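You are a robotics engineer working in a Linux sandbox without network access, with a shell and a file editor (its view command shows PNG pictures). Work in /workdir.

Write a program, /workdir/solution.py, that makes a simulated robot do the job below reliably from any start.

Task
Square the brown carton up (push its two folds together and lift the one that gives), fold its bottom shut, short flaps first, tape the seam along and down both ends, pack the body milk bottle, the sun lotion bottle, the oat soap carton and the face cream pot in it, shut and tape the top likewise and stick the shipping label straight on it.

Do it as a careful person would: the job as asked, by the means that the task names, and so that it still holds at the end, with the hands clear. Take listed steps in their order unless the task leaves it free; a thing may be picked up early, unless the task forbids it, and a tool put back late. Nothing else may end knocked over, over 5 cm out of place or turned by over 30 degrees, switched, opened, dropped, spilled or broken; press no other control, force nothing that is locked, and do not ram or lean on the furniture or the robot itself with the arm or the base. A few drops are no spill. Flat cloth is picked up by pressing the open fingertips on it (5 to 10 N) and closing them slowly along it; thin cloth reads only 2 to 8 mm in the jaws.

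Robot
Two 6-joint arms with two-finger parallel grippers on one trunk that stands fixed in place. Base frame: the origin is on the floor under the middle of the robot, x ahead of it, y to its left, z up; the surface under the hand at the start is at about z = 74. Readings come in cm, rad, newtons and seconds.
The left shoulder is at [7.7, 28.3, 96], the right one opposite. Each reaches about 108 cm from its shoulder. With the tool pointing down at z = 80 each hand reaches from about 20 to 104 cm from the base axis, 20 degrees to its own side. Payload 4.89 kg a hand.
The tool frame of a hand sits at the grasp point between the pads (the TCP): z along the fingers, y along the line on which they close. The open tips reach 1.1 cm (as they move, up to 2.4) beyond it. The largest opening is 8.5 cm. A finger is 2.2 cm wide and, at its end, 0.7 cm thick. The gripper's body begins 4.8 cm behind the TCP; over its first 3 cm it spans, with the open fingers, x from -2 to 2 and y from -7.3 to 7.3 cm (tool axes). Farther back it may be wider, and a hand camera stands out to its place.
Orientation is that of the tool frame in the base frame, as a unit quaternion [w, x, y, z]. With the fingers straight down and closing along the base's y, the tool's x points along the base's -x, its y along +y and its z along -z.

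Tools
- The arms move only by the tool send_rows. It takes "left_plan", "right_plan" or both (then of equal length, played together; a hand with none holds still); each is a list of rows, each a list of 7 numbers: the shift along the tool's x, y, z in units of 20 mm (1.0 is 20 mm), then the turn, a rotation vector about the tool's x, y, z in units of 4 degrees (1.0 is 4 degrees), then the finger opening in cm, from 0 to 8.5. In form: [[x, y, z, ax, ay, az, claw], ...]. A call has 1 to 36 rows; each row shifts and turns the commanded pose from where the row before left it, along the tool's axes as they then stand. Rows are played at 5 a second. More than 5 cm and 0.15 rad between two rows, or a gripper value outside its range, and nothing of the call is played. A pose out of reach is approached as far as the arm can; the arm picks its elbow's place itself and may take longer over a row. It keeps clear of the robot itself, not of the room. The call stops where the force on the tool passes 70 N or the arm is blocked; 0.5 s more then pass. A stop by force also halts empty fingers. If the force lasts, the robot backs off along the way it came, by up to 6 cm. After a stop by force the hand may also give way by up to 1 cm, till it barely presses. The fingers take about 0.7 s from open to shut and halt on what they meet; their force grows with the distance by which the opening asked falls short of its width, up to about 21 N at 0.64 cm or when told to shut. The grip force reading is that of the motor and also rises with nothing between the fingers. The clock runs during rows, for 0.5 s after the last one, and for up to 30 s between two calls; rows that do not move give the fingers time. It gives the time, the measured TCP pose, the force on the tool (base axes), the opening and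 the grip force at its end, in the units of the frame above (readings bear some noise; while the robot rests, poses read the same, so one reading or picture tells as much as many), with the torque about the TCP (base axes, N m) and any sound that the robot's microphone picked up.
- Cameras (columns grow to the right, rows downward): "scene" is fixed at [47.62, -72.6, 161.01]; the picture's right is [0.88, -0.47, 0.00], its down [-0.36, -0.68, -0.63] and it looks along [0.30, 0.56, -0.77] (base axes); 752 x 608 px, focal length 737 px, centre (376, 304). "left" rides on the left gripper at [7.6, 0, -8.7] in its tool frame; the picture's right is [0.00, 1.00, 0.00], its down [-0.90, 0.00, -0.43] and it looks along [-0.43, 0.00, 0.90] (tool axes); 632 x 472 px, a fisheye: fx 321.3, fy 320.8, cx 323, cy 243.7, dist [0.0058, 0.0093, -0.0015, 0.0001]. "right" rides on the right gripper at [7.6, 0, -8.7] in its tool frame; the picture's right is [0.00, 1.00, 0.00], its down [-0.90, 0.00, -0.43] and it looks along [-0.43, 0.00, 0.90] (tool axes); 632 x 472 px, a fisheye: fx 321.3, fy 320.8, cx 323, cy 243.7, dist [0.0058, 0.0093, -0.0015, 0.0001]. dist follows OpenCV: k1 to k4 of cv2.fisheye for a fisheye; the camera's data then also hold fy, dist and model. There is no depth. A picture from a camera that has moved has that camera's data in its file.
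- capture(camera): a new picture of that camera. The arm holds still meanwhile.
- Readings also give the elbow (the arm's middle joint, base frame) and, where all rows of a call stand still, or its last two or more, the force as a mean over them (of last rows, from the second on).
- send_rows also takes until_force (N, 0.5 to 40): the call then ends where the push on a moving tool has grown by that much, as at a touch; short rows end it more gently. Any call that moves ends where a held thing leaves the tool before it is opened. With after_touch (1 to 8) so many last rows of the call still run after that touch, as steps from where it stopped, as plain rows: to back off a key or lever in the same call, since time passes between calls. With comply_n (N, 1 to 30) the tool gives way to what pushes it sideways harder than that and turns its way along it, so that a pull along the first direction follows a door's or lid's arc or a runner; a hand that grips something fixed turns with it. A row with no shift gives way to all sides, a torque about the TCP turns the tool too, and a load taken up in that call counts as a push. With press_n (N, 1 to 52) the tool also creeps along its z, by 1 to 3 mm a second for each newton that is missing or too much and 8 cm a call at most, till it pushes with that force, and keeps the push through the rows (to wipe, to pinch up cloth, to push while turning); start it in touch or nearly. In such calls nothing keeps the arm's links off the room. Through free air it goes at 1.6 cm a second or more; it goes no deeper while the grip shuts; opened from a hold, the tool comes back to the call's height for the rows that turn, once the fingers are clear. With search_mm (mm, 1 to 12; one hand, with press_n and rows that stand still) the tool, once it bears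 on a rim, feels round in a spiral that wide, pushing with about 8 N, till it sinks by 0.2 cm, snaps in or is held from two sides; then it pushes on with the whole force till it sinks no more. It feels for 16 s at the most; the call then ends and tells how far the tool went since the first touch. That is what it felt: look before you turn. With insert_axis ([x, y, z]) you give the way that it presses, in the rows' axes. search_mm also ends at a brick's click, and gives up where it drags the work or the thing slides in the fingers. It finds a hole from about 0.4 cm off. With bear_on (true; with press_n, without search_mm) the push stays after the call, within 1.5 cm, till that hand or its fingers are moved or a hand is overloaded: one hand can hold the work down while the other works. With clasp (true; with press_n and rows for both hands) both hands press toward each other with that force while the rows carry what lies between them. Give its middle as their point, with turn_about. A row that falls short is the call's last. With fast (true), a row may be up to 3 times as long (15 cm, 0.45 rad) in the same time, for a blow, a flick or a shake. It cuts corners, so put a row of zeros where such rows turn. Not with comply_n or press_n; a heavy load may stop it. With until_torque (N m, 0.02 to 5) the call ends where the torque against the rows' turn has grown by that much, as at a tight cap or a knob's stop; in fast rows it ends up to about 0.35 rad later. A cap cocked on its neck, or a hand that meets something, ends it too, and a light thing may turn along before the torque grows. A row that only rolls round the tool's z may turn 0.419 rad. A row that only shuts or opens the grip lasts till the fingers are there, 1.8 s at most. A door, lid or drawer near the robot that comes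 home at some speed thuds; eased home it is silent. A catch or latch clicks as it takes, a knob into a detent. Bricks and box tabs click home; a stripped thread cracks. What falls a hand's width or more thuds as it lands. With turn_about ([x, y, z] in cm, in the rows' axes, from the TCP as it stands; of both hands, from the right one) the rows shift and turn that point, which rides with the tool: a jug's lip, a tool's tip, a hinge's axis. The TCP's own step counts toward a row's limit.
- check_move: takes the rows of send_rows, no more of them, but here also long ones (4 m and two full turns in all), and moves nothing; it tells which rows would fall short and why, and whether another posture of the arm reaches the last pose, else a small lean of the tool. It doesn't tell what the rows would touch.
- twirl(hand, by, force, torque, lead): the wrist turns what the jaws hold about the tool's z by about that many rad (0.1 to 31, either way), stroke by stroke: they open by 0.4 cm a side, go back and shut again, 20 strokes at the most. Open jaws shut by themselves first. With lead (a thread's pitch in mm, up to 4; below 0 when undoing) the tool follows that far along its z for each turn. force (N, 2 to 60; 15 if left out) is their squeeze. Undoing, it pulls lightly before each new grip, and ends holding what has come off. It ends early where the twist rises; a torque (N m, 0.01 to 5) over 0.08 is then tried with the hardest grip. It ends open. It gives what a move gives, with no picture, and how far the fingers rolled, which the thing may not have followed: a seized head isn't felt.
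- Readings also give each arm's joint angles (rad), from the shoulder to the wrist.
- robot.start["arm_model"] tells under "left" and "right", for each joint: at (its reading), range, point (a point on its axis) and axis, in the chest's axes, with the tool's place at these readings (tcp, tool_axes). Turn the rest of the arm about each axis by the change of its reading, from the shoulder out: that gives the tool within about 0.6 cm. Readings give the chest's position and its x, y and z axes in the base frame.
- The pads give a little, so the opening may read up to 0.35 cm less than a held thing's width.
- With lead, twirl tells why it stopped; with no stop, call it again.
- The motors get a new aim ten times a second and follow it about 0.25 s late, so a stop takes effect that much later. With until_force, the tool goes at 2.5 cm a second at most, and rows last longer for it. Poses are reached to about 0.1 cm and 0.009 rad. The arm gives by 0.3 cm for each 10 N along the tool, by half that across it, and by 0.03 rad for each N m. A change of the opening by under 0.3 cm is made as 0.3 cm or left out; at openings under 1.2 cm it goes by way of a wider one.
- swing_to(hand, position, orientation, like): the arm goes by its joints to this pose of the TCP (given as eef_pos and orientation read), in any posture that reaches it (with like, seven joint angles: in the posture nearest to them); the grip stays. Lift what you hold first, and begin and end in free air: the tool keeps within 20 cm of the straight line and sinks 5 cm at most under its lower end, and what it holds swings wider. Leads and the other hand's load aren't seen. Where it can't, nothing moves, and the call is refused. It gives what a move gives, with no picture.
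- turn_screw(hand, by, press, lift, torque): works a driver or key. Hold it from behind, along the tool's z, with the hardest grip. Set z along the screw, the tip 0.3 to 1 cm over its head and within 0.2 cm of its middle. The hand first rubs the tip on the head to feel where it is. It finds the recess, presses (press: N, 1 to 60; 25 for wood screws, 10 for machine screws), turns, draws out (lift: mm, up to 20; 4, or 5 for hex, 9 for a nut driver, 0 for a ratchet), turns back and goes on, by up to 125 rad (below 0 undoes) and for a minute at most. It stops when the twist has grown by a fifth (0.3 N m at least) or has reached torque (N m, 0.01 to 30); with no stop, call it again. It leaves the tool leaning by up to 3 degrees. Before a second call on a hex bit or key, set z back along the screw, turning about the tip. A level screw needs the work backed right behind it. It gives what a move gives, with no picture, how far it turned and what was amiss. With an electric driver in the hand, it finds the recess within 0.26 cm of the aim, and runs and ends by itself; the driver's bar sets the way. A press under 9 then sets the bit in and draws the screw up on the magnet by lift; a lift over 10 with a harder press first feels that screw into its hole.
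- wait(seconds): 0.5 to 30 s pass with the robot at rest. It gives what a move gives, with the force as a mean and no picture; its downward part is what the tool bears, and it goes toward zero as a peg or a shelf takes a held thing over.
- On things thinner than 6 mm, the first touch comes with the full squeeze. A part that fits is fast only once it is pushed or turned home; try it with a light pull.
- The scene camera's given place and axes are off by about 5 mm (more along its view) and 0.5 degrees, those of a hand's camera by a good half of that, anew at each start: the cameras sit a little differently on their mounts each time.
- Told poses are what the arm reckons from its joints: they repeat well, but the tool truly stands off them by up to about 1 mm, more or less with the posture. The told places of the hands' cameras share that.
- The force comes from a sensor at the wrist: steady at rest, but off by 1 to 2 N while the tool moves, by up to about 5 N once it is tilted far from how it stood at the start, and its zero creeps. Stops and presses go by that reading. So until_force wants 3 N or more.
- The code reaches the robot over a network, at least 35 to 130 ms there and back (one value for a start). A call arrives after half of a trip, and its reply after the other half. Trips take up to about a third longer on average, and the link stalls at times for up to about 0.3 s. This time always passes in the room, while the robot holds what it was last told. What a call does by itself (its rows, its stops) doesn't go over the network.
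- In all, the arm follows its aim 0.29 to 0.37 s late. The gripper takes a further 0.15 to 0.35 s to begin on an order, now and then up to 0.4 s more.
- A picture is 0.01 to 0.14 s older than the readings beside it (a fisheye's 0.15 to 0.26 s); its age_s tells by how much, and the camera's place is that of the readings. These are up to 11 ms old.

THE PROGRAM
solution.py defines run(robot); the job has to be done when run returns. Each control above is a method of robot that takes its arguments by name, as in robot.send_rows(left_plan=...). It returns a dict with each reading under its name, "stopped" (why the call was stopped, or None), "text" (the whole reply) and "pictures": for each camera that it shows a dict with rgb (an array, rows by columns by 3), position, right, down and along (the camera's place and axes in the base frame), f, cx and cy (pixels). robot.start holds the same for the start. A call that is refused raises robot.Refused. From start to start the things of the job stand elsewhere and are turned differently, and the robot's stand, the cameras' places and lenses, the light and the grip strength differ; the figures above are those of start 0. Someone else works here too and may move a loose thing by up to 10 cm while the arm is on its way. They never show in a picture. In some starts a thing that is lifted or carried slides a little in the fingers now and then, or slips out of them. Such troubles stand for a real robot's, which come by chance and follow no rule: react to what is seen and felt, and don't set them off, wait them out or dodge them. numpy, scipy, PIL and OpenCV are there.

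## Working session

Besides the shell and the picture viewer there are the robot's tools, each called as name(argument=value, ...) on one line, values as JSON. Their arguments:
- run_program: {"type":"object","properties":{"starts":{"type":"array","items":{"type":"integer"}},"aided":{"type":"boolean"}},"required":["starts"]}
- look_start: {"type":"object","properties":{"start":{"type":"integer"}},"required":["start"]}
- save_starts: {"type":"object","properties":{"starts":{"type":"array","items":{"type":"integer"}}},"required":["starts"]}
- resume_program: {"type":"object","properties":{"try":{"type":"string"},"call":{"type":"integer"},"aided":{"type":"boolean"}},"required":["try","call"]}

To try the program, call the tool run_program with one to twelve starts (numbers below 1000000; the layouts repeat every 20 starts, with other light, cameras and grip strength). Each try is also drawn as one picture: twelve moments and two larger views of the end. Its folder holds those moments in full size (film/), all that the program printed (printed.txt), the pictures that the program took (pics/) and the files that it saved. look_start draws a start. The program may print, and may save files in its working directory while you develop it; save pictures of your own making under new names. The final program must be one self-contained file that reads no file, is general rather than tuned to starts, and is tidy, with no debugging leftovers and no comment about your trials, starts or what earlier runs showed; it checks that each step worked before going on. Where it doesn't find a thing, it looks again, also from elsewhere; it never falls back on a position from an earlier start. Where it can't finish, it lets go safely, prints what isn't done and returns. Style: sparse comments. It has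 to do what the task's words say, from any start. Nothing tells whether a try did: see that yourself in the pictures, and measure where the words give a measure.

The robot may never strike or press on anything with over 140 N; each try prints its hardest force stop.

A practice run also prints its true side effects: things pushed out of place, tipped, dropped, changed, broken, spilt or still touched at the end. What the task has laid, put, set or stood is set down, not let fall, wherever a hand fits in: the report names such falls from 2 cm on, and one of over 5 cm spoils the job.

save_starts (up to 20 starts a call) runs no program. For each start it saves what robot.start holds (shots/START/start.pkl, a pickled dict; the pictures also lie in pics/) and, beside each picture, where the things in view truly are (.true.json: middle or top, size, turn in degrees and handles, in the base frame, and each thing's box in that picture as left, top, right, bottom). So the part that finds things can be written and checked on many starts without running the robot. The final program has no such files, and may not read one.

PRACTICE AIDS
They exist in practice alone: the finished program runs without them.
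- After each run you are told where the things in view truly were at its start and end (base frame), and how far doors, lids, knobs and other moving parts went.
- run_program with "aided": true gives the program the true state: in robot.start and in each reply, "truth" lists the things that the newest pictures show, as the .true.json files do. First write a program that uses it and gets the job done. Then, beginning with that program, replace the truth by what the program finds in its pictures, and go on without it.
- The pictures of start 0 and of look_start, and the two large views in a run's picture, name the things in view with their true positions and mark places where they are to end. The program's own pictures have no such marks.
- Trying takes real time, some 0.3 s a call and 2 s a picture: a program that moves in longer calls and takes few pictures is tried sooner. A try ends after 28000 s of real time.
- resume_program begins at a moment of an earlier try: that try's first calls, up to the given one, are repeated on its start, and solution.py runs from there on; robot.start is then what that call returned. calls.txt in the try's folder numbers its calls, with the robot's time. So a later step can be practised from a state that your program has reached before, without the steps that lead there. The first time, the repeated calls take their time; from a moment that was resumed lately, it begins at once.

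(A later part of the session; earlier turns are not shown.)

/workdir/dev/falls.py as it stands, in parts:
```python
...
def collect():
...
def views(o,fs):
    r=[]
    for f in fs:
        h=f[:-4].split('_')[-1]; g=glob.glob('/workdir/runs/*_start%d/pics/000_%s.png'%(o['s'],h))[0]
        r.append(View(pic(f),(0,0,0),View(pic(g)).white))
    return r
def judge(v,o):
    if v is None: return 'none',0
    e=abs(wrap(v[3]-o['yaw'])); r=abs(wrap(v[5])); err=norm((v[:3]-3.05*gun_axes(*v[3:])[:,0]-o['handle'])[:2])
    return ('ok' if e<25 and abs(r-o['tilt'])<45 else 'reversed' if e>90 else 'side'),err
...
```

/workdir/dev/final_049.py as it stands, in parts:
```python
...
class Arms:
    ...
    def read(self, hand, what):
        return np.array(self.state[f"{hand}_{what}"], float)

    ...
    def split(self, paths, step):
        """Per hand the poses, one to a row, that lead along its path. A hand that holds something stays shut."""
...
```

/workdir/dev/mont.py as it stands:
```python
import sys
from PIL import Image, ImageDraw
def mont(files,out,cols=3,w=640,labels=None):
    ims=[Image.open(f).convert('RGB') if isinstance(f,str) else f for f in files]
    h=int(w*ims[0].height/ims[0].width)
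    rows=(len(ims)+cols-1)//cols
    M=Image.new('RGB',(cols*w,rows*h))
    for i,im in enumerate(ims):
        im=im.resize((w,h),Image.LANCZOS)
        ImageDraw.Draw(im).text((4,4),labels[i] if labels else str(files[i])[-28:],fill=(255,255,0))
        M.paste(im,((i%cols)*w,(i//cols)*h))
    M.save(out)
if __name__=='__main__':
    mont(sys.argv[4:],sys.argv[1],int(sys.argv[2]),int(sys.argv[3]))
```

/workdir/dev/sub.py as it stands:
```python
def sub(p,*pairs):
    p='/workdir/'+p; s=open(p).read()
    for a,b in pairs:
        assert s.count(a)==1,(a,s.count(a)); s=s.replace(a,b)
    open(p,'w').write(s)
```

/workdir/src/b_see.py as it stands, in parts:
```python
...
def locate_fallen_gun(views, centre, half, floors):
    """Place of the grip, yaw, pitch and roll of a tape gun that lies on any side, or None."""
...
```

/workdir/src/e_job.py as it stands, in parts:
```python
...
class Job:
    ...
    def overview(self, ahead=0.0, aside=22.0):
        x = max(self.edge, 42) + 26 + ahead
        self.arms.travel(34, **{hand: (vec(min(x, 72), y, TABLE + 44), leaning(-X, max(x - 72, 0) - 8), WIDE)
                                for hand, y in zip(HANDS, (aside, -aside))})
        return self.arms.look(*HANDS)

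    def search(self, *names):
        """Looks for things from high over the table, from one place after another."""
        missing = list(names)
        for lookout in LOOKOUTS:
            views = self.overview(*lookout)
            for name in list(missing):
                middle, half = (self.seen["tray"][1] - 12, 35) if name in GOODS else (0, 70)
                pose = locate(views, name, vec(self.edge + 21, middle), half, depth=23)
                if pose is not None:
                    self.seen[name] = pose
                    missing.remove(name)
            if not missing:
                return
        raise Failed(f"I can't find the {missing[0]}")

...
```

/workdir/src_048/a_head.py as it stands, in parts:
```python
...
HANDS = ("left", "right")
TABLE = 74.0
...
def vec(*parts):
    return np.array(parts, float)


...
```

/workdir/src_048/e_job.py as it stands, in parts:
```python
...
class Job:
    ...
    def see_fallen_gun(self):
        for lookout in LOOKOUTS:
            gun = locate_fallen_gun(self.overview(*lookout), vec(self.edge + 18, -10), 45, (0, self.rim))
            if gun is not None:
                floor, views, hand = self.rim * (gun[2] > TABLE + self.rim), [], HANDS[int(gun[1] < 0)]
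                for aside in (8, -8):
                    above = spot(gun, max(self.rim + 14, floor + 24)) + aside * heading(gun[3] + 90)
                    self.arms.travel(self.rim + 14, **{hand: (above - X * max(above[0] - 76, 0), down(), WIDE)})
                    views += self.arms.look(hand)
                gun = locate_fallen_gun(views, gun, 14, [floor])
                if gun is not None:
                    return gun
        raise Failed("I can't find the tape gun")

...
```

```bash
cd /workdir && cat dev/falls.py && diff <(sed -n '/^def locate_fallen_gun/,/^def table_edge/p' dev/final_049.py) <(sed -n '/^def locate_fallen_gun/,/^def table_edge/p' src/b_see.py); nproc; cat dev/probe.py
```

```text
import sys,glob,json,cv2,pickle,os,re,time
for f in sorted(glob.glob('/workdir/src/*.py')): exec(compile(open(f).read(),f,'exec'))
np.set_printoptions(precision=1, suppress=True, linewidth=200)
def pic(f):
    j=json.load(open(f[:-4]+'.json')); j['rgb']=cv2.imread(f)[...,::-1].copy(); return j
def collect():
    out=[]
    for f in sorted(glob.glob('/workdir/runs/04[4-7]*/log.txt')+glob.glob('/workdir/runs/05*/log.txt')):
        d=f[:-8]; L=open(f).read().split('\n'); s=int(d.split('start')[1])
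        T=[float(l.split()[1]) for l in open(d+'/calls.txt') if 'capture' in l]
        P=list(zip(T[::-1],sorted((p for p in glob.glob(d+'/pics/*.png') if '/000_' not in p),key=lambda p:-int(os.path.basename(p).split('_')[0]))))[::-1]
        P=[p for p in P if 'scene' not in p[1]]
        lines=sorted({int(re.search(r':(\d+) ',l).group(1)) for l in L if l.startswith('FALLEN')}); waits=[]; first=None
        for l in L:
            m=re.match(r'  #\d+ (\d+)s \S+ wait',l)
            if m: waits.append(int(m.group(1)))
            if not l.startswith('FALLEN'): continue
            m=re.search(r':(\d+) (?:\(([^)]*)\)|None)(?: true handle \(([^)]*)\) yaw (\S+) tilt (\S+))?',l)
            at=lambda t:[p for tt,p in P if t-.7<tt<t+1.2]
            if lines.index(int(m.group(1)))==0: first=(at(waits[-1]),m.group(2))
            elif m.group(3) and first and first[1]:
                close=at(waits[-2])[:1]+at(waits[-1])[-1:]
                if len(first[0])==2 and len(close)==2:
                    out.append(dict(run=d,s=s,over=first[0],close=close,first=vec(*first[1].split()),handle=vec(*m.group(3).split()),yaw=float(m.group(4)),tilt=float(m.group(5))))
    keep=[]
    for o in out:
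        if not any(k['s']==o['s'] and norm(k['handle']-o['handle'])<1 and abs(k['tilt']-o['tilt'])<20 and k['run']==o['run'] for k in keep): keep.append(o)
    return keep
def views(o,fs):
    r=[]
    for f in fs:
        h=f[:-4].split('_')[-1]; g=glob.glob('/workdir/runs/*_start%d/pics/000_%s.png'%(o['s'],h))[0]
        r.append(View(pic(f),(0,0,0),View(pic(g)).white))
    return r
def judge(v,o):
    if v is None: return 'none',0
    e=abs(wrap(v[3]-o['yaw'])); r=abs(wrap(v[5])); err=norm((v[:3]-3.05*gun_axes(*v[3:])[:,0]-o['handle'])[:2])
    return ('ok' if e<25 and abs(r-o['tilt'])<45 else 'reversed' if e>90 else 'side'),err
def one(o):
    A,B=views(o,o['over']),views(o,o['close']); floor=17.7*(o['handle'][2]>90)+10.3*(84<o['handle'][2]<=90)
    return [judge(locate_fallen_gun(V,o['first'],14,[floor]),o) for V in (A,A[int(o['first'][1]<0):][:1]+B,A+B)]
if __name__=='__main__':
    from multiprocessing import Pool
    D=collect(); D=[o for o in D if o['tilt']>30]+[o for o in D if o['tilt']<=30][::3]; print(len(D))
    with Pool(2) as p: R=p.map(one,D)
    C=collections.defaultdict(list)
    for o,r in zip(D,R):
        kind='flat' if o['tilt']<30 else 'flip' if o['tilt']>150 else 'edge'
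        for k,(res,e) in enumerate(r): C[k,kind,res].append(e)
        if any(x[0]!='ok' for x in r): print(o['run'][14:],o['close'][0][-14:],o['handle'],o['yaw'],o['tilt'],[x[0] for x in r])
    for k in sorted(C): print(k,len(C[k]),'%.1f %.1f'%(np.mean(C[k]),np.max(C[k])),end=' | ')
3a4,6
>     hub, under = (drum(3.7, [z], 9.75, 2.45) for z in (2.5, -2.5))
>     showing = {1: (handle, hub, tape), 0: (handle, handle, tape),
>                -1: (handle, under[under[:, 1] > 3.7], tape[tape[:, 1] > 3.7])}
7,8c10
<         uncovered = tape if axes[2, 2] > -0.5 else tape[tape[:, 1] > 3.7]
<         return [points @ axes.T + values[:3] for points in (handle, uncovered)]
---
>         return [points @ axes.T + values[:3] for points in showing[round(axes[2, 2])]]
14c16
<                        for v in views for count, colours in ((1, "red"), (2, "red tape orange"))]
---
>                        for v in views for count, colours in ((2, "red"), (3, "red tape orange"))]
2


# ================= probe (development only)
import sys, pickle, base64, time, traceback
np.set_printoptions(precision=2, suppress=True, linewidth=250)
RESUME = None
STOP_AFTER = None
EXPERIMENT = None
DROPS = {}
SEED = 0
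CHANCE = 1
_LOG = open('log.txt', 'w')
def log(*a): print(*a, file=_LOG, flush=True)
def f1(v): return '(' + ' '.join('%.1f' % x for x in v) + ')'
def f2(v): return '(' + ' '.join('%.2f' % x for x in v) + ')'
_AB = {'C left wall': 'W', 'C front bottom flap': 'Fb', 'C back bottom flap': 'Bb', 'C left bottom flap': 'Lb', 'C right bottom flap': 'Rb',
       'C front top flap': 'Ft', 'C back top flap': 'Bt', 'C left top flap': 'Lt', 'C right top flap': 'Rt'}
class Probe:
    def __init__(s, robot, calls=0):
        s.busy_ = False; s.r, s.calls, s.start, s.Refused, s.T, s.clock, s.last = robot, calls, robot.start, robot.Refused, {}, 0, {}
        s.take(robot.start)
    def take(s, r):
        if r.get('truth'): s.T = {t['name'].replace('brown carton', 'C'): t for t in r['truth']}
        s.clock = r.get('clock', s.clock); s.last = r
    def __getattr__(s, k):
        def call(**kw):
            if k == 'send_rows' and DROPS and not s.busy_:
                r = dropping(s, kw)
                if r is not None: return r
            try: r = getattr(s.r, k)(**kw)
            except s.Refused as e:
                log('REFUSED', k, e); raise
            s.calls += 1; s.take(r)
            if r.get('stopped') and 'as much as was asked' not in r['stopped'] or r.get('heard'): log('STOP #%d %.0fs %s of %d rows: %s heard %s' % (s.calls, s.clock, where(), len(kw.get('left_plan') or kw.get('right_plan') or []), r.get('stopped'), r.get('heard')))
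            return r
        return call
P = None; JOB = None; RNG = None; BUDGET = {}; COUNT = collections.Counter()
def dropping(s, kw):
    """Practice only: opens the fingers a little at some row of a free carry."""
    for hand in list(BUDGET):
        if hand not in JOB.arms.holding: del BUDGET[hand]
    for hand in JOB.arms.holding:
        if hand not in BUDGET:
            COUNT[hand] += 1; lifts, lo, hi = DROPS.get(hand, ((), 0, 0))
            if lifts == 'each':
                COUNT[JOB.at] += 1; lifts = (COUNT[hand],) * (COUNT[JOB.at] == 1 and RNG.random() < CHANCE)
            BUDGET[hand] = int(RNG.integers(lo, hi)) if COUNT[hand] in lifts else 10 ** 6
        rows = kw.get(hand + '_plan')
        if not rows or 'until_force' in kw or where().startswith(('roll', 'bear')): continue
        if BUDGET[hand] > len(rows): BUDGET[hand] -= len(rows); continue
        n, BUDGET[hand] = BUDGET[hand], 10 ** 6
        s.busy_ = True
        r = s.send_rows(**{k: v[:n] for k, v in kw.items()}); g = float(r[hand + '_finger_gap'])
        r = s.send_rows(**{hand + '_plan': [[0] * 6 + [min(8.5, g + 0.6)]] * 6})
        r = dict(s.send_rows(**{hand + '_plan': [[0] * 6 + [0]] * 4})); s.busy_ = False
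        log('DROP #%d %s row %d of %d at %s gap %.1f' % (s.calls, where(), n, len(rows), f1(r[hand + '_eef_pos']), r[hand + '_finger_gap']))
        s.busy_ = True; s.wait(seconds=2); c = s.capture(camera='scene'); s.busy_ = False
        log('LANDED', '; '.join('%s %s yaw %.0f tilt %.0f' % (n[:9], f1(s.T[n]['centre']), s.T[n]['yaw'], s.T[n]['tilt']) for n in GOODS if n in s.T))
        r['stopped'] = 'stopped in row %d: the held thing left the tool' % n
        return r
def where():
    fr = sys._getframe(2); out = []
    while fr:
        if fr.f_code.co_qualname.startswith('Job.') and fr.f_code.co_name not in ('attempt', '<genexpr>'): out.append('%s:%d' % (fr.f_code.co_name, fr.f_lineno - JOB0))
        fr = fr.f_back
    return out[0] if out else ''
JOB0 = JOB_OFFSET
def carton_truth():
    T = P.T
    if 'C' not in T: return ''
    if getattr(JOB, 'at', 0) in (19, 20) and 'shipping label' in T:
        t = T['shipping label']; c, d, n = JOB.axes(); w = np.array(t['centre']) - c
        return 'LABEL d%.2f n%.2f z%.2f yaw %.1f tilt %.0f' % (w @ d, w @ n, w[2] - 10.5, wrap(t['yaw'] - 90 - JOB.pose[2]), t['tilt'])
    s = 'C%s%.0f/%.0f' % (f1(T['C']['centre']), T['C']['yaw'], T['C']['tilt'])
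    if 'C back wall' in T: s += ' mid' + f2((np.array(T['C']['centre']) + T['C back wall']['centre']) / 2)
    return s + ' ' + ' '.join('%s%.0f' % (a, T[n]['now']) for n, a in _AB.items() if n in T and abs(T[n]['now']) > 1.5)
def status(A, hands):
    s = A.state
    txt = ' '.join('%s%s F%s g%.1f' % (h[0], f1(A.read(h, 'eef_pos')), f1(A.force(h)), s[h + '_finger_gap']) for h in hands)
    extra = [(str(v)[:90] if k == 'stopped' else k[:40] + ':' + str(v)[:110]) for k, v in s.items() if not k.startswith(('left_', 'right_', 'chest', 'left joints', 'right joints', 'stopped in', 'stops so')) and k not in ('text', 'clock', 'truth', 'pictures', 'taken') and v]
    return '%s %s %s' % (txt, carton_truth(), extra or '')
_move = Arms.move
def move(self, paths, *a, **k):
    try: return _move(self, paths, *a, **k)
    finally: log('  #%d %.0fs %s %s' % (P.calls, P.clock, where(), status(self, list(paths))))
Arms.move = move
_wait = Arms.wait
def wait(self, *a):
    _wait(self, *a); log('  #%d %.0fs %s wait %s' % (P.calls, P.clock, where(), status(self, [h for h in HANDS if norm(self.force(h)) > 3])))
Arms.wait = wait
def true_pose(name, T):
    key = {'flat carton': 'C', 'tray': 'yellow kit tray', 'tape gun': 'red tape gun', 'label': 'shipping label'}.get(name, name)
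    if key not in T: return None
    t = T[key]; c = np.array(t['centre']); yaw = t['yaw']
    if name == 'flat carton': c = c + 7.5 * heading(yaw)
    elif name == 'tape gun': c = c + 3.4 * heading(yaw) + .7 * heading(yaw + 90)
    else: yaw += 90
    if 'bottle' in name: c = c - 1.0 * heading(yaw)
    return vec(c[0], c[1], wrap(yaw))
_locate = locate; SEES = []
def locate(views, name, *a, **k):
    t0 = time.process_time(); p = _locate(views, name, *a, **k); t = true_pose(name, P.T); e = ''
    if p is not None and t is not None:
        e = p - t; e[2] = wrap(e[2], 360 if THINGS[name].marks is not None or 'gun' in name else 180) * ('pot' not in name); e[:2] = turn(Z, -t[2])[:2, :2] @ e[:2]; e = 'err' + f2(e)
    SEES.append((name, a, k, [(v.lens['position'], v.eye - v.lens['position'], v.white) for v in views], t, P.T)); pickle.dump(SEES, open('sees.pkl', 'wb'))
    log('SEE #%d %s %s: %s share %.2f true %s %s (%.1fs)' % (P.calls, where(), name, None if p is None else f1(p), SHARE, None if t is None else f1(t), e, time.process_time() - t0))
    return p
_fit = fit
def fit(patches, solids, *a, **k):
    t0 = time.process_time(); v, share = _fit(patches, solids, *a, **k)
    if sys._getframe(1).f_code.co_name != 'locate' and not QUIET:
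        log('FIT #%d %s %s share %.2f | %s (%.1fs)' % (P.calls, where(), f2(v), share, carton_truth(), time.process_time() - t0))
        ims = []
        for p in patches:
            im = cv2.cvtColor(np.clip(128 + 120 * p.score, 0, 255).astype(np.uint8), cv2.COLOR_GRAY2BGR)
            cv2.drawContours(im, cv2.findContours(p.silhouette(solids(v)), cv2.RETR_LIST, cv2.CHAIN_APPROX_NONE)[0], -1, (0, 0, 255)); ims.append(im)
        cv2.imwrite('fit_%03d.png' % P.calls, np.hstack(ims))
    return v, share
_see_roller = Job.see_roller
def see_roller(self, held):
    try: return _see_roller(self, held)
    finally:
        g = P.T.get('red tape gun')
        if g:
            p, R = self.arms.measured('right'); G = R @ gun_in_hand(0).T
            v = G.T @ (np.array(g['centre']) - g['handles'][0]); sag = math.degrees(math.atan2(-v[2], v[0]))
            log('GUN true sag %.1f grip %s' % (sag, f2((G @ turn(Y, sag)).T @ (p - g['handles'][0]) + vec(-23.35, 3.45, 0))))
Job.see_roller = see_roller
_mount_error = mount_error
def mount_error(*a):
    v = _mount_error(*a); log('MOUNT', f2(v)); return v
_share_of = share_of
def share_of(*a):
    v = _share_of(*a); log('SHARE %s %.2f' % (where(), v)); return v
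_expect = expect
def expect(c, m):
    if not c: log('FAILED #%d %s: %s' % (P.calls, where(), m))
    _expect(c, m)
_attempt = Job.attempt
class Halt(Exception): pass
def attempt(self, step):
    self.at = getattr(self, 'at', -1) + 1
    if RESUME and self.at < self.begin: return
    if STOP_AFTER is not None and self.at > STOP_AFTER: raise Halt
    A = self.arms
    state = ({k: v for k, v in vars(self).items() if k not in ('arms', 'begin', 'last_look')}, {k: v for k, v in vars(A).items() if k not in ('robot', 'state', 'first_view')}, P.calls, {h: v.white for h, v in A.first_view.items()})
    open('state_%02d.txt' % self.at, 'w').write(base64.b64encode(pickle.dumps(state)).decode())
    log('STEP %d %s: call %d, %.0f s' % (self.at, self.steps()[self.at][0], P.calls, P.clock))
    _attempt(self, step)
Job.attempt = attempt
_init = Job.__init__
def init(self, robot):
    if RESUME:
        j, a, P.calls, whites = pickle.loads(base64.b64decode(RESUME))
        robot.start = dict(robot.wait(seconds=0.5), pictures={h: robot.capture(camera=h)['pictures'][h] for h in HANDS})
    _init(self, robot)
    global JOB, RNG
    JOB, RNG = self, np.random.default_rng([SEED, int(self.arms.state['pictures']['left']['rgb'].sum())] if 'left' in self.arms.state.get('pictures', {}) else SEED)
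    if RESUME:
        vars(self).update(j); vars(self.arms).update(a); self.begin, self.at = j['at'], -1
        for h in HANDS: self.arms.first_view[h].white = whites[h]
Job.__init__ = init
_fallen = locate_fallen_gun
def locate_fallen_gun(*a):
    global QUIET
    t0 = time.process_time(); QUIET = True; v = _fallen(*a); QUIET = False; g = P.T.get('red tape gun'); t = ''
    if g:
        h = np.array(g['handles'][0]); t = 'true handle %s yaw %.0f tilt %.0f z %.1f' % (f1(h), g['yaw'], g['tilt'], g['centre'][2])
        if v is not None: t += ' err' + f1(turn(Z, -v[3]) @ (v[:3] - 3.05 * gun_axes(*v[3:])[:, 0] - h))
    log('FALLEN #%d %s %s %s (%.1fs)' % (P.calls, where(), None if v is None else f1(v), t, time.process_time() - t0))
    return v
QUIET = False
_steps = Job.steps
def steps(self):
    if EXPERIMENT == 'gun':
        def drop():
            if self.gun_home is not None: return
            self.gun_home = self.seen["tape gun"]; _, d, _ = self.see_flaps()
            self.find("tape gun", "right", down(self.seen["tape gun"][2]), (-6, 0, 0)); self.take_gun()
            self.arms.one("right", self.gun_at(-15.5, 9, 0, vec(8, 20.3))); self.arms.one("right", self.gun_at(-14.5, -6, 0, vec(8, 20.3))); self.arms.one("right", self.gun_at(-15.5, 9, 0, vec(8, 20.3)));  self.put_back('right')
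        def fetch():
            self.fetch_gun(); log('RECOVERED')
        def again(): COUNT.clear()
        return _steps(self)[:6] + [('drop', drop), ('fetch', fetch), ('again', again)] * 4
    return _steps(self)
Job.steps = steps
_run = run
def run(robot):
    global P
    P = Probe(robot)
    try: _run(P)
    except Halt: pass
    except Exception:
        log(traceback.format_exc()); print(traceback.format_exc()[-600:])
    log('END call %d, %.0f s' % (P.calls, P.clock))
```

```bash
cd /workdir && cat > dev/falls2.py <<'EOF'
exec(open('/workdir/dev/falls.py').read().split("if __name__")[0])
with_hub=locate_fallen_gun
src=open('/workdir/dev/final_049.py').read(); a=src.index('def locate_fallen_gun'); b=src.index('def table_edge')
exec(src[a:b]); no_hub=locate_fallen_gun
def one(o):
    B=views(o,o['close']); floor=17.7*(o['handle'][2]>90)+10.3*(84<o['handle'][2]<=90)
    return [judge(f(B,o['first'],14,[floor]),o) for f in (no_hub,with_hub)]
from multiprocessing import Pool
D=collect(); D=[o for o in D if o['tilt']>30]+[o for o in D if o['tilt']<=30][::2]; print(len(D))
with Pool(2) as p: R=p.map(one,D)
C=collections.defaultdict(list)
for o,r in zip(D,R):
    kind='flat' if o['tilt']<30 else 'flip' if o['tilt']>150 else 'edge'
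    for k,(res,e) in enumerate(r): C[k,kind,res].append(e)
    if any(x[0]!='ok' for x in r): print(o['run'][14:],o['close'][0][-14:],o['handle'],o['yaw'],o['tilt'],[x[0] for x in r])
for k in sorted(C): print(k,len(C[k]),'%.1f %.1f'%(np.mean(C[k]),np.max(C[k])))
EOF
OMP_NUM_THREADS=1 python3 dev/falls2.py
```

```text
29
052_start216 /160_right.png [ 98.7 -22.3  77.2] 112.0 90.0 ['side', 'ok']
(0, 'edge', 'ok') 8 0.4 0.8
(0, 'edge', 'side') 1 1.0 1.0
(0, 'flat', 'ok') 13 0.4 0.6
(0, 'flip', 'ok') 7 0.5 1.3
(1, 'edge', 'ok') 9 0.4 0.8
(1, 'flat', 'ok') 13 0.4 0.6
(1, 'flip', 'ok') 7 0.5 0.8
```

```bash
cd /workdir && grep -n "FAILED\|SHARE\|^STEP\|STOP\|FALLEN" runs/056_start216/log.txt | cut -c1-200 | head -70; cat runs/056_start216/printed.txt
```

```text
1:STEP 6 tape the bottom: call 105, 300 s
4:FALLEN #109 see_fallen_gun:411 (97.7 -19.0 77.7 111.7 19.7 -90.9)  (3.3s)
9:FALLEN #115 see_fallen_gun:419 (97.8 -19.2 77.6 109.3 18.3 -86.9) true handle (98.7 -22.3 77.2) yaw 112 tilt 90 z 78.9 err(0.3 -0.2 -0.6) (6.7s)
25:FALLEN #134 see_fallen_gun:411 (92.2 -18.5 77.9 88.3 21.3 -90.1)  (4.2s)
30:FALLEN #140 see_fallen_gun:419 (92.1 -18.6 78.1 89.8 20.7 -92.2) true handle (92.0 -21.7 77.2) yaw 90 tilt 90 z 78.9 err(0.2 -0.1 -0.2) (7.4s)
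40:STOP #153 410s lay_gun_right:455 of 24 rows: stopped in row 7 (right hand): the held thing left the tool; the commanded pose is now the measured one heard thud
49:FALLEN #162 see_fallen_gun:411 (50.0 -22.2 75.3 15.0 6.3 180.0) true handle (47.9 -22.6 76.1) yaw 16 tilt 176 z 76.7 err(-0.9 -0.2 -1.2) (4.9s)
54:FALLEN #168 see_fallen_gun:419 (43.2 -23.8 75.5 194.0 -0.9 -0.9) true handle (47.9 -22.6 76.1) yaw 16 tilt 176 z 76.7 err(1.8 0.1 -0.6) (6.7s)
64:STOP #181 479s lay_gun_right:455 of 24 rows: stopped in row 5 (right hand): the held thing left the tool; the commanded pose is now the measured one heard None
73:FALLEN #190 see_fallen_gun:411 (77.1 -11.4 76.0 -81.8 4.1 190.1) true handle (76.6 -7.9 76.1) yaw -83 tilt 176 z 76.7 err(0.5 -0.0 -0.4) (4.2s)
78:FALLEN #196 see_fallen_gun:419 (75.9 -3.7 76.3 98.6 4.9 -10.7) true handle (76.6 -7.9 76.1) yaw -83 tilt 176 z 76.7 err(1.2 0.1 -0.0) (5.9s)
93:FALLEN #216 see_fallen_gun:411 None  (2.9s)
96:FALLEN #220 see_fallen_gun:411 None  (1.9s)
99:FALLEN #224 see_fallen_gun:411 (55.1 -22.0 75.6 158.9 9.0 193.1)  (5.3s)
104:FALLEN #230 see_fallen_gun:419 (55.2 -21.9 75.6 160.2 4.2 188.2) true handle (57.5 -22.3 76.1) yaw 159 tilt 176 z 76.7 err(-0.7 0.4 -0.8) (6.1s)
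119:FALLEN #249 see_fallen_gun:411 (62.5 -24.5 76.4 -19.9 3.7 -0.8) true handle (59.4 -23.1 76.9) yaw -21 tilt 0 z 76.9 err(0.3 -0.2 -0.7) (4.8s)
124:FALLEN #255 see_fallen_gun:419 (62.5 -24.6 76.2 -19.9 1.0 -4.4) true handle (59.4 -23.1 76.9) yaw -21 tilt 0 z 76.9 err(0.3 -0.3 -0.7) (5.9s)
158:STOP #287 707s roll:513 of 14 rows: None heard rip, rip
160:STOP #288 710s roll:513 of 9 rows: None heard rip
171:STOP #298 722s lay_tape:539 of 23 rows: stopped in row 3 (left hand): the held thing left the tool; the commanded pose is now the measured one heard None
175:STOP #302 737s roll:513 of 30 rows: None heard snap
189:STOP #315 758s lay_tape:549 of 9 rows: stopped in row 4 (left hand): the held thing left the tool; the commanded pose is now the measured one heard None
202:SHARE is_taped:560 0.25
203:FAILED #329 tape:580: the tape doesn't cover the seam and both ends
210:SHARE is_taped:560 0.25
240:STOP #365 845s roll:513 of 14 rows: None heard rip, rip
247:STOP #371 855s roll:513 of 10 rows: None heard rip, rip
249:STOP #372 857s lay_tape:539 of 23 rows: stopped in row 3 (left hand): the held thing left the tool; the commanded pose is now the measured one heard None
253:STOP #376 872s roll:513 of 30 rows: None heard rip, rip, rip, rip
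257:STOP #379 878s roll:513 of 5 rows: None heard rip
262:STOP #383 884s roll:513 of 8 rows: None heard rip
264:STOP #384 888s roll:513 of 18 rows: None heard snap
266:STOP #385 889s lay_tape:549 of 9 rows: stopped in row 4 (left hand): the held thing left the tool; the commanded pose is now the measured one heard None
279:SHARE is_taped:560 1.00
280:SHARE is_taped:560 1.00
281:SHARE is_taped:560 1.00
282:SHARE is_taped:560 1.00
283:SHARE is_taped:560 1.00
284:SHARE is_taped:560 1.00
285:SHARE is_taped:560 1.00
286:SHARE is_taped:560 1.00
287:STEP 7 put the tape gun back: call 399, 916 s
Trying again: the end of the tape gun's handle wasn't free
Trying again: the thing slipped out of the fingers
Trying again: the thing slipped out of the fingers
Trying again: the tape doesn't cover the seam and both ends
```

```bash
cd /workdir && python3 - <<'EOF'
exec(open('dev/sub.py').read())
sub('src/e_job.py',
("""            views = self.overview(*lookout)
            gun = locate_fallen_gun(views, vec(self.edge + 18, -10), 45, (0, self.rim))
            if gun is not None:
                floor, hand = self.rim * (gun[2] > TABLE + self.rim), HANDS[int(gun[1] < 0)]
""","""            gun = locate_fallen_gun(self.overview(*lookout), vec(self.edge + 18, -10), 45, (0, self.rim))
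            if gun is not None:
                floor, hand, views = self.rim * (gun[2] > TABLE + self.rim), HANDS[int(gun[1] < 0)], []
"""))
EOF
sed -n 140,200p runs/056_start216/log.txt | cut -c1-260; ls runs/056_start216/pics | tail -40
```

```text
  #271 684s take_gun:406 r(62.4 -24.1 105.5) F(0.5 -0.3 -5.3) g2.2 C(55.4 -6.6 86.6)-20/90 mid(58.30 0.50 86.60) W87 Fb90 Bb90 Lb91 Rb91 
  #272 688s lay_tape:504 r(76.4 -5.8 120.9) F(1.6 1.4 -8.9) g2.2 C(55.4 -6.6 86.6)-20/90 mid(58.25 0.50 86.60) W87 Fb90 Bb90 Lb91 Rb91 
  #273 690s lay_tape:506 r(75.5 -5.4 114.0) F(2.1 1.4 -8.5) g2.2 C(55.4 -6.6 86.6)-20/90 mid(58.25 0.50 86.60) W87 Fb90 Bb90 Lb91 Rb91 
  #274 691s see_roller:485 wait l(50.2 3.3 93.7) F(0.2 -0.2 17.5) g7.2 r(75.5 -5.4 114.0) F(2.0 1.4 -8.7) g2.2 C(55.4 -6.6 86.6)-20/90 mid(58.25 0.50 86.60) W87 Fb90 Bb90 Lb91 Rb91 
FIT #275 see_roller:494 (10.33 20.60) share 0.79 | C(55.4 -6.6 86.6)-20/90 mid(58.25 0.50 86.60) W87 Fb90 Bb90 Lb91 Rb91 (0.0s)
GUN true sag 10.4 grip (-20.86 3.55 -0.16)
  #276 692s lay_tape:506 r(75.5 -5.4 114.3) F(1.8 1.5 -8.5) g2.2 C(55.4 -6.6 86.6)-20/90 mid(58.25 0.50 86.60) W87 Fb90 Bb90 Lb91 Rb91 
  #277 693s see_roller:485 wait l(50.2 3.3 93.7) F(0.1 -0.2 17.5) g7.2 r(75.5 -5.5 114.3) F(1.8 1.6 -8.4) g2.2 C(55.4 -6.6 86.6)-20/90 mid(58.25 0.50 86.60) W87 Fb90 Bb90 Lb91 Rb91 
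FIT #278 see_roller:494 (10.49 20.43) share 0.79 | C(55.4 -6.6 86.6)-20/90 mid(58.25 0.50 86.60) W87 Fb90 Bb90 Lb91 Rb91 (0.0s)
GUN true sag 10.4 grip (-20.83 3.49 -0.18)
  #279 695s roll:513 r(75.5 -5.5 106.1) F(2.1 1.2 -8.2) g2.2 C(55.4 -6.6 86.6)-20/90 mid(58.25 0.50 86.60) W87 Fb90 Bb90 Lb91 Rb91 
  #280 696s lay_tape:529 wait l(50.2 3.3 93.7) F(0.2 -0.2 17.4) g7.2 r(75.5 -5.5 106.1) F(1.9 1.3 -8.3) g2.2 C(55.4 -6.6 86.6)-20/90 mid(58.25 0.50 86.60) W87 Fb90 Bb90 Lb91 Rb91 
  #281 699s roll:513 r(72.2 -4.4 106.2) F(6.7 0.0 -8.3) g2.2 C(55.3 -6.6 86.7)-20/90 mid(58.20 0.50 86.70) W87 Fb90 Bb90 Lb91 Rb91 
  #282 700s bear:520 wait l(50.1 3.4 93.6) F(-1.2 0.3 17.5) g7.2 r(72.2 -4.4 106.2) F(7.0 0.1 -8.4) g2.2 C(55.3 -6.6 86.7)-20/90 mid(58.20 0.50 86.70) W87 Fb90 Bb90 Lb91 Rb91 
  #283 701s roll:513 r(71.9 -4.3 106.3) F(7.4 0.1 -8.1) g2.3 C(55.3 -6.6 86.7)-20/90 mid(58.20 0.50 86.70) W87 Fb90 Bb90 Lb91 Rb91 
  #284 702s bear:520 wait l(50.1 3.4 93.6) F(-1.6 0.5 17.6) g7.3 r(71.9 -4.3 106.3) F(7.4 0.0 -8.5) g2.3 C(55.3 -6.6 86.7)-20/90 mid(58.20 0.50 86.70) W87 Fb90 Bb90 Lb91 Rb91 
  #285 703s roll:513 r(71.7 -4.1 106.3) F(8.0 -0.2 -8.2) g2.3 C(55.3 -6.6 86.7)-20/90 mid(58.20 0.50 86.70) W87 Fb90 Bb90 Lb91 Rb91 
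  #286 704s bear:520 wait l(50.1 3.4 93.6) F(-1.6 0.5 17.6) g7.3 r(71.6 -4.1 106.3) F(7.6 -0.1 -8.3) g2.3 C(55.3 -6.6 86.7)-20/90 mid(58.20 0.50 86.70) W87 Fb90 Bb90 Lb91 Rb91 
STOP #287 707s roll:513 of 14 rows: None heard rip, rip
  #287 707s roll:513 r(67.6 -2.6 112.1) F(6.2 -0.3 -9.1) g2.3 C(55.3 -6.6 86.7)-20/90 mid(58.20 0.50 86.70) W87 Fb90 Bb90 Lb91 Rb91 ['heard:rip, rip']
STOP #288 710s roll:513 of 9 rows: None heard rip
  #288 710s roll:513 r(66.5 -2.2 113.6) F(6.7 -0.3 -6.1) g2.2 C(55.3 -6.6 86.6)-20/90 mid(58.20 0.50 86.60) W87 Fb90 Bb90 Lb91 Rb91 ['heard:rip']
  #289 711s roll:513 r(65.8 -2.0 113.6) F(8.0 -0.1 -3.1) g2.3 C(55.3 -6.6 86.6)-20/90 mid(58.20 0.50 86.60) W88 Fb90 Bb90 Lb91 Rb91 
  #290 712s bear:520 wait l(50.2 3.3 93.6) F(-0.6 -0.1 17.6) g7.2 r(65.8 -2.0 113.6) F(7.9 0.1 -3.3) g2.3 C(55.3 -6.7 86.6)-20/90 mid(58.20 0.45 86.60) W88 Fb90 Bb90 Lb91 Rb91 
  #291 713s roll:513 r(65.8 -2.0 113.4) F(7.4 -0.2 -4.0) g2.3 C(55.3 -6.7 86.6)-20/90 mid(58.20 0.45 86.60) W88 Fb90 Bb90 Lb91 Rb91 
  #292 714s bear:520 wait l(50.2 3.3 93.6) F(-0.8 0.0 17.6) g7.2 r(65.8 -2.0 113.4) F(7.5 -0.2 -4.1) g2.3 C(55.3 -6.7 86.6)-20/90 mid(58.20 0.45 86.60) W88 Fb90 Bb90 Lb91 Rb91 
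  #293 715s roll:513 r(65.8 -2.0 113.2) F(7.5 0.0 -5.1) g2.4 C(55.3 -6.7 86.6)-20/90 mid(58.20 0.45 86.60) W88 Fb90 Bb90 Lb91 Rb91 
  #294 716s bear:520 wait l(50.1 3.4 93.6) F(-1.1 0.2 17.6) g7.2 r(65.8 -2.0 113.2) F(7.8 -0.1 -5.4) g2.4 C(55.3 -6.7 86.6)-20/90 mid(58.20 0.45 86.60) W88 Fb90 Bb90 Lb91 Rb91 
  #295 717s roll:513 r(65.8 -2.0 113.2) F(7.4 0.1 -2.8) g2.4 C(55.3 -6.7 86.6)-20/90 mid(58.20 0.45 86.60) W88 Fb90 Bb90 Lb91 Rb91 
  #296 718s bear:520 wait l(50.1 3.4 93.6) F(-0.9 0.1 17.6) g7.2 r(65.8 -2.0 113.2) F(7.3 -0.2 -3.0) g2.4 C(55.3 -6.7 86.6)-20/90 mid(58.20 0.45 86.60) W88 Fb90 Bb90 Lb91 Rb91 
  #297 721s roll:513 r(58.8 0.6 113.0) F(3.5 0.8 0.8) g2.7 C(55.2 -6.7 86.6)-20/90 mid(58.15 0.40 86.60) W88 Fb90 Bb90 Lb91 Rb91 
STOP #298 722s lay_tape:539 of 23 rows: stopped in row 3 (left hand): the held thing left the tool; the commanded pose is now the measured one heard None
  #299 724s lay_tape:539 wait r(58.7 0.6 113.3) F(2.7 0.8 -1.6) g2.4 C(55.2 -6.7 86.6)-20/90 mid(58.15 0.40 86.60) W88 Fb90 Bb90 Lb91 Rb91 
  #300 728s lay_tape:539 l(61.6 6.6 96.7) F(-2.0 0.2 0.9) g5.0 C(55.2 -6.9 86.6)-20/90 mid(58.10 0.20 86.60) W88 Fb90 Bb90 Lb91 Rb91 
  #301 730s lay_tape:541 l(61.6 6.6 94.2) F(-4.2 -1.0 20.5) g5.2 C(55.2 -6.8 86.6)-20/90 mid(58.10 0.30 86.60) W88 Fb90 Bb90 Lb91 Rb91 
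STOP #302 737s roll:513 of 30 rows: None heard snap
  #302 737s roll:513 r(34.6 9.2 106.5) F(3.0 1.5 -4.8) g2.4 C(55.2 -6.8 86.6)-20/90 mid(58.15 0.35 86.60) W88 Fb90 Bb90 Lb91 Rb91 ['heard:snap']
  #303 740s roll:513 r(30.5 10.7 103.2) F(1.9 1.4 -9.8) g2.2 C(55.3 -6.8 86.6)-20/90 mid(58.20 0.35 86.60) W88 Fb90 Bb90 Lb91 Rb91 
  #304 741s lay_tape:544 wait l(61.7 6.6 94.2) F(-4.1 0.8 22.1) g5.2 r(30.5 10.7 103.2) F(2.2 1.1 -9.4) g2.2 C(55.3 -6.8 86.6)-20/90 mid(58.20 0.35 86.60) W88 Fb90 Bb90 Lb91 Rb91 
  #305 743s roll:513 r(32.1 10.1 103.7) F(-1.4 2.6 -9.6) g2.2 C(55.9 -7.0 86.6)-20/90 mid(58.50 0.25 86.60) W91 Fb90 Bb90 Lb91 Rb91 
  #306 744s bear:520 wait l(61.7 6.6 94.2) F(-3.8 0.8 22.0) g5.2 r(32.1 10.1 103.7) F(-1.2 2.6 -9.4) g2.2 C(56.0 -7.0 86.6)-20/90 mid(58.55 0.25 86.60) W91 Fb90 Bb90 Lb91 Rb91 
  #307 745s roll:513 r(32.3 10.1 103.7) F(-0.9 2.6 -9.7) g2.2 C(56.2 -7.1 86.6)-20/90 mid(58.65 0.20 86.60) W92 Fb90 Bb90 Lb91 Rb91 
  #308 746s bear:520 wait l(61.7 6.6 94.2) F(-3.6 0.8 21.9) g5.2 r(32.3 10.0 103.7) F(-1.4 2.7 -8.9) g2.2 C(56.3 -7.1 86.6)-20/90 mid(58.70 0.20 86.60) W92 Fb90 Bb90 Lb91 Rb91 
  #309 747s roll:513 r(32.5 10.0 103.6) F(-2.3 3.0 -8.4) g2.3 C(56.4 -7.2 86.6)-20/90 mid(58.75 0.15 86.60) W92 Fb90 Bb90 Lb91 Rb91 
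  #310 748s bear:520 wait l(61.7 6.7 94.2) F(-3.5 0.8 21.9) g5.2 r(32.5 10.0 103.6) F(-1.9 3.1 -8.8) g2.3 C(56.4 -7.2 86.6)-20/90 mid(58.75 0.15 86.60) W92 Fb90 Bb90 Lb91 Rb91 
  #311 749s roll:513 r(32.6 9.9 103.7) F(-1.6 3.3 -9.2) g2.3 C(56.4 -7.2 86.6)-20/90 mid(58.75 0.15 86.60) W92 Fb90 Bb90 Lb91 Rb91 
  #312 750s bear:520 wait l(61.7 6.6 94.2) F(-3.4 0.8 21.8) g5.2 r(32.7 9.9 103.7) F(-1.9 3.2 -9.1) g2.3 C(56.4 -7.2 86.6)-20/90 mid(58.75 0.15 86.60) W92 Fb90 Bb90 Lb91 Rb91 
  #313 752s roll:513 r(32.7 9.8 99.2) F(-1.6 2.6 -8.7) g2.3 C(56.4 -7.2 86.6)-20/90 mid(58.75 0.15 86.60) W92 Fb90 Bb90 Lb91 Rb91 
  #314 757s roll:513 r(36.6 8.4 119.2) F(2.2 1.5 -9.1) g2.2 C(56.4 -7.2 86.6)-20/90 mid(58.75 0.15 86.60) W92 Fb90 Bb90 Lb91 Rb91 
STOP #315 758s lay_tape:549 of 9 rows: stopped in row 4 (left hand): the held thing left the tool; the commanded pose is now the measured one heard None
  #316 759s lay_tape:549 wait r(41.4 -0.2 119.2) F(2.1 1.7 -9.1) g2.2 C(56.5 -7.0 86.6)-20/90 mid(58.85 0.35 86.60) W92 Fb90 Bb90 Lb91 Rb91 
  #317 761s lay_tape:549 l(63.7 12.3 101.3) F(-1.8 -0.3 0.4) g4.9 r(48.6 -13.5 119.3) F(2.1 1.1 -9.4) g2.2 C(56.5 -7.0 86.6)-20/90 mid(58.85 0.35 86.60) W92 Fb90 Bb90 Lb91 Rb91 
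  #318 766s put_back:86 r(62.3 -24.1 81.9) F(0.5 0.4 -5.1) g2.2 C(56.5 -7.0 86.6)-20/90 mid(58.85 0.35 86.60) W92 Fb90 Bb90 Lb91 Rb91 
  #319 770s put_back:87 r(62.3 -24.2 76.9) F(1.2 -0.9 1.3) g2.2 C(56.5 -7.0 86.6)-20/90 mid(58.85 0.35 86.60) W92 Fb90 Bb90 Lb91 Rb91 
  #320 772s put_back:88 r(62.2 -24.2 76.9) F(0.1 0.0 -1.5) g5.0 C(56.5 -7.0 86.6)-20/90 mid(58.85 0.35 86.60) W92 Fb90 Bb90 Lb91 Rb91 
  #321 774s put_back:89 r(62.3 -24.2 86.8) F(0.0 0.1 -1.6) g5.0 C(56.5 -7.0 86.6)-20/90 mid(58.85 0.35 86.60) W92 Fb90 Bb90 Lb91 Rb91 
  #322 778s see_carton:137 l(62.1 10.8 110.8) F(-1.0 0.5 0.8) g8.5 r(54.6 -9.9 110.7) F(0.9 0.8 -2.4) g8.5 C(56.5 -7.0 86.6)-20/90 mid(58.85 0.35 86.60) W92 Fb90 Bb90 Lb91 Rb91 
  #323 779s see_carton:139 wait  C(56.5 -7.0 86.6)-20/90 mid(58.85 0.35 86.60) W92 Fb90 Bb90 Lb91 Rb91 
FIT #325 see_carton:144 (59.11 0.27 161.22 89.91 90.96 89.81 89.82) share 0.92 | C(56.5 -7.0 86.6)-20/90 mid(58.85 0.35 86.60) W92 Fb90 Bb90 Lb91 Rb91 (0.2s)
FIT #325 see_carton:144 (59.11 0.27 161.23 90.00 90.00 89.99 90.00) share 0.92 | C(56.5 -7.0 86.6)-20/90 mid(58.85 0.35 86.60) W92 Fb90 Bb90 Lb91 Rb91 (0.3s)
  #326 784s is_taped:555 l(48.7 3.8 105.8) F(0.3 0.4 2.0) g8.5 r(69.5 -3.3 105.8) F(0.2 1.4 -1.0) g8.5 C(56.5 -7.0 86.6)-20/90 mid(58.85 0.35 86.60) W92 Fb90 Bb90 Lb91 Rb91 
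329_right.json
329_right.png
334_right.json
334_right.png
343_left.json
343_left.png
346_left.json
346_left.png
394_left.json
394_left.png
395_right.json
395_right.png
398_left.json
398_left.png
399_right.json
399_right.png
407_left.json
407_left.png
408_right.json
408_right.png
411_left.json
411_left.png
412_right.json
412_right.png
415_right.json
415_right.png
420_right.json
420_right.png
428_left.json
428_left.png
432_left.json
432_left.png
467_left.json
467_left.png
468_right.json
468_right.png
471_left.json
471_left.png
472_right.json
472_right.png
```

```bash
cd /workdir && python3 dev/mont.py view/m.png 2 632 runs/056_start216/pics/328_left.png runs/056_start216/pics/329_right.png runs/056_start216/pics/398_left.png runs/056_start216/pics/399_right.png; ls runs/056_start216/pics | sed -n 1,200p | grep png | tr '\n' ' '
```

```text
157_left.png 158_right.png 161_left.png 162_right.png 165_right.png 169_right.png 172_left.png 173_right.png 189_left.png 190_right.png 193_right.png 197_right.png 200_left.png 201_right.png 220_left.png 221_right.png 224_right.png 227_right.png 231_left.png 232_right.png 251_left.png 252_right.png 255_right.png 258_right.png 261_left.png 262_right.png 279_left.png 280_right.png 283_left.png 284_right.png 287_left.png 288_right.png 292_right.png 295_right.png 298_left.png 299_right.png 314_left.png 315_right.png 318_right.png 322_right.png 325_left.png 326_right.png 329_right.png 334_right.png 343_left.png 346_left.png 394_left.png 395_right.png 398_left.png 399_right.png 407_left.png 408_right.png 411_left.png 412_right.png 415_right.png 420_right.png 428_left.png 432_left.png 467_left.png 468_right.png 471_left.png 472_right.png Traceback (most recent call last):
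  File "/workdir/dev/mont.py", line 14, in <module>
    mont(sys.argv[4:],sys.argv[1],int(sys.argv[2]),int(sys.argv[3]))
    ~~~~^^^^^^^^^^^^^^^^^^^^^^^^^^^^^^^^^^^^^^^^^^^^^^^^^^^^^^^^^^^^
  File "/workdir/dev/mont.py", line 4, in mont
    ims=[Image.open(f).convert('RGB') if isinstance(f,str) else f for f in files]
         ~~~~~~~~~~^^^
    fp = builtins.open(filename, "rb")
FileNotFoundError: [Errno 2] No such file or directory: 'runs/056_start216/pics/328_left.png'
```

View /workdir/view/m.png

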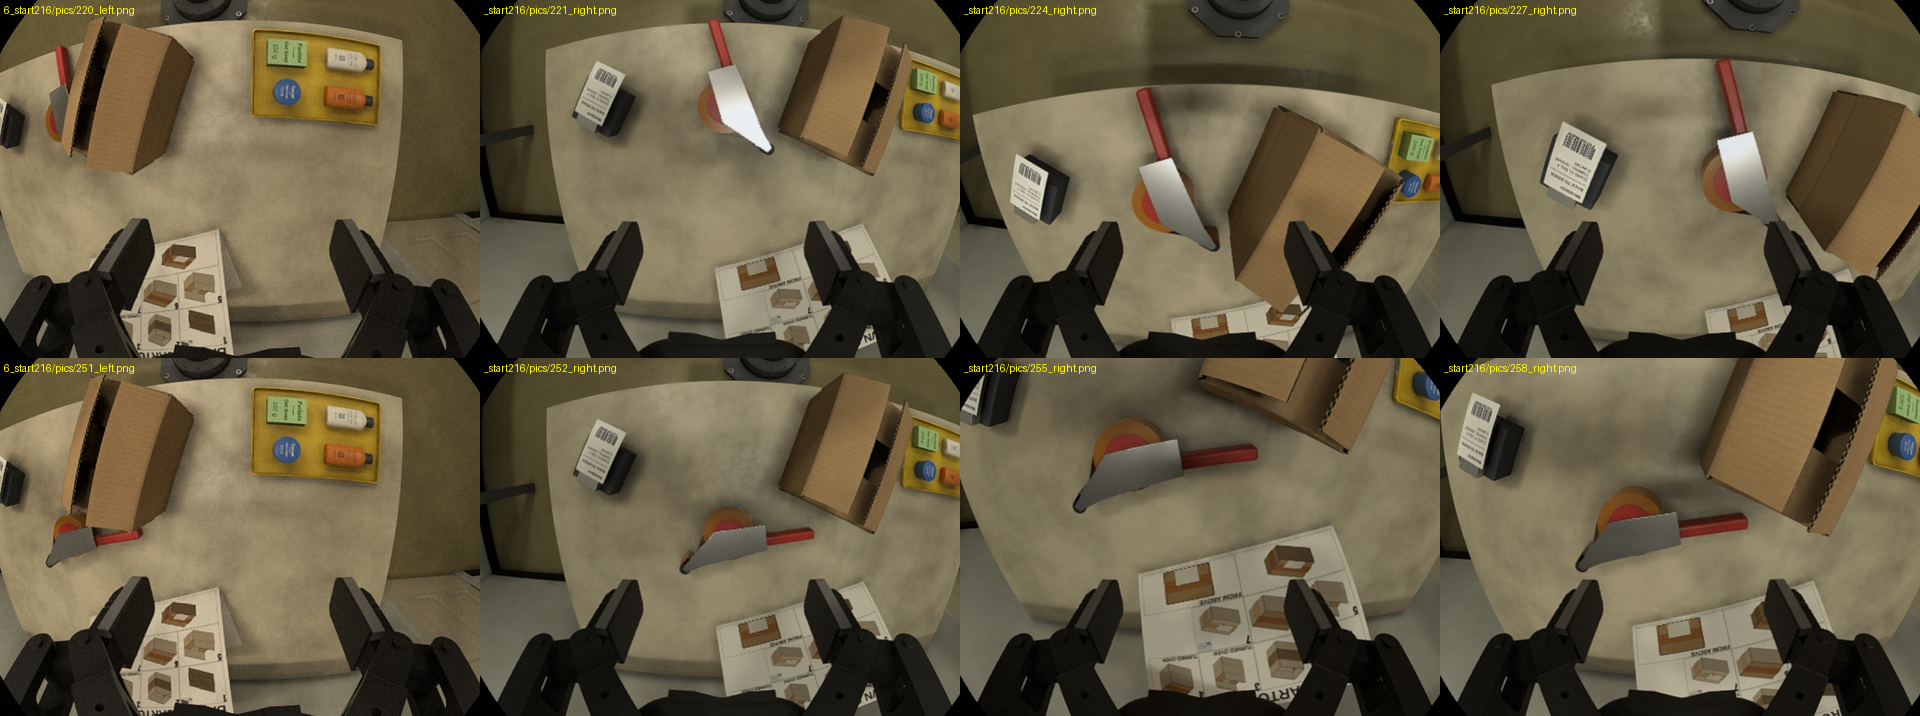

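```bash
cd /workdir && python3 dev/mont.py view/m.png 3 600 runs/056_start216/pics/343_left.png runs/056_start216/pics/398_left.png runs/056_start216/pics/399_right.png runs/056_start216/pics/432_left.png runs/056_start216/pics/471_left.png runs/056_start216/pics/472_right.png
```

```text
(no output)
```

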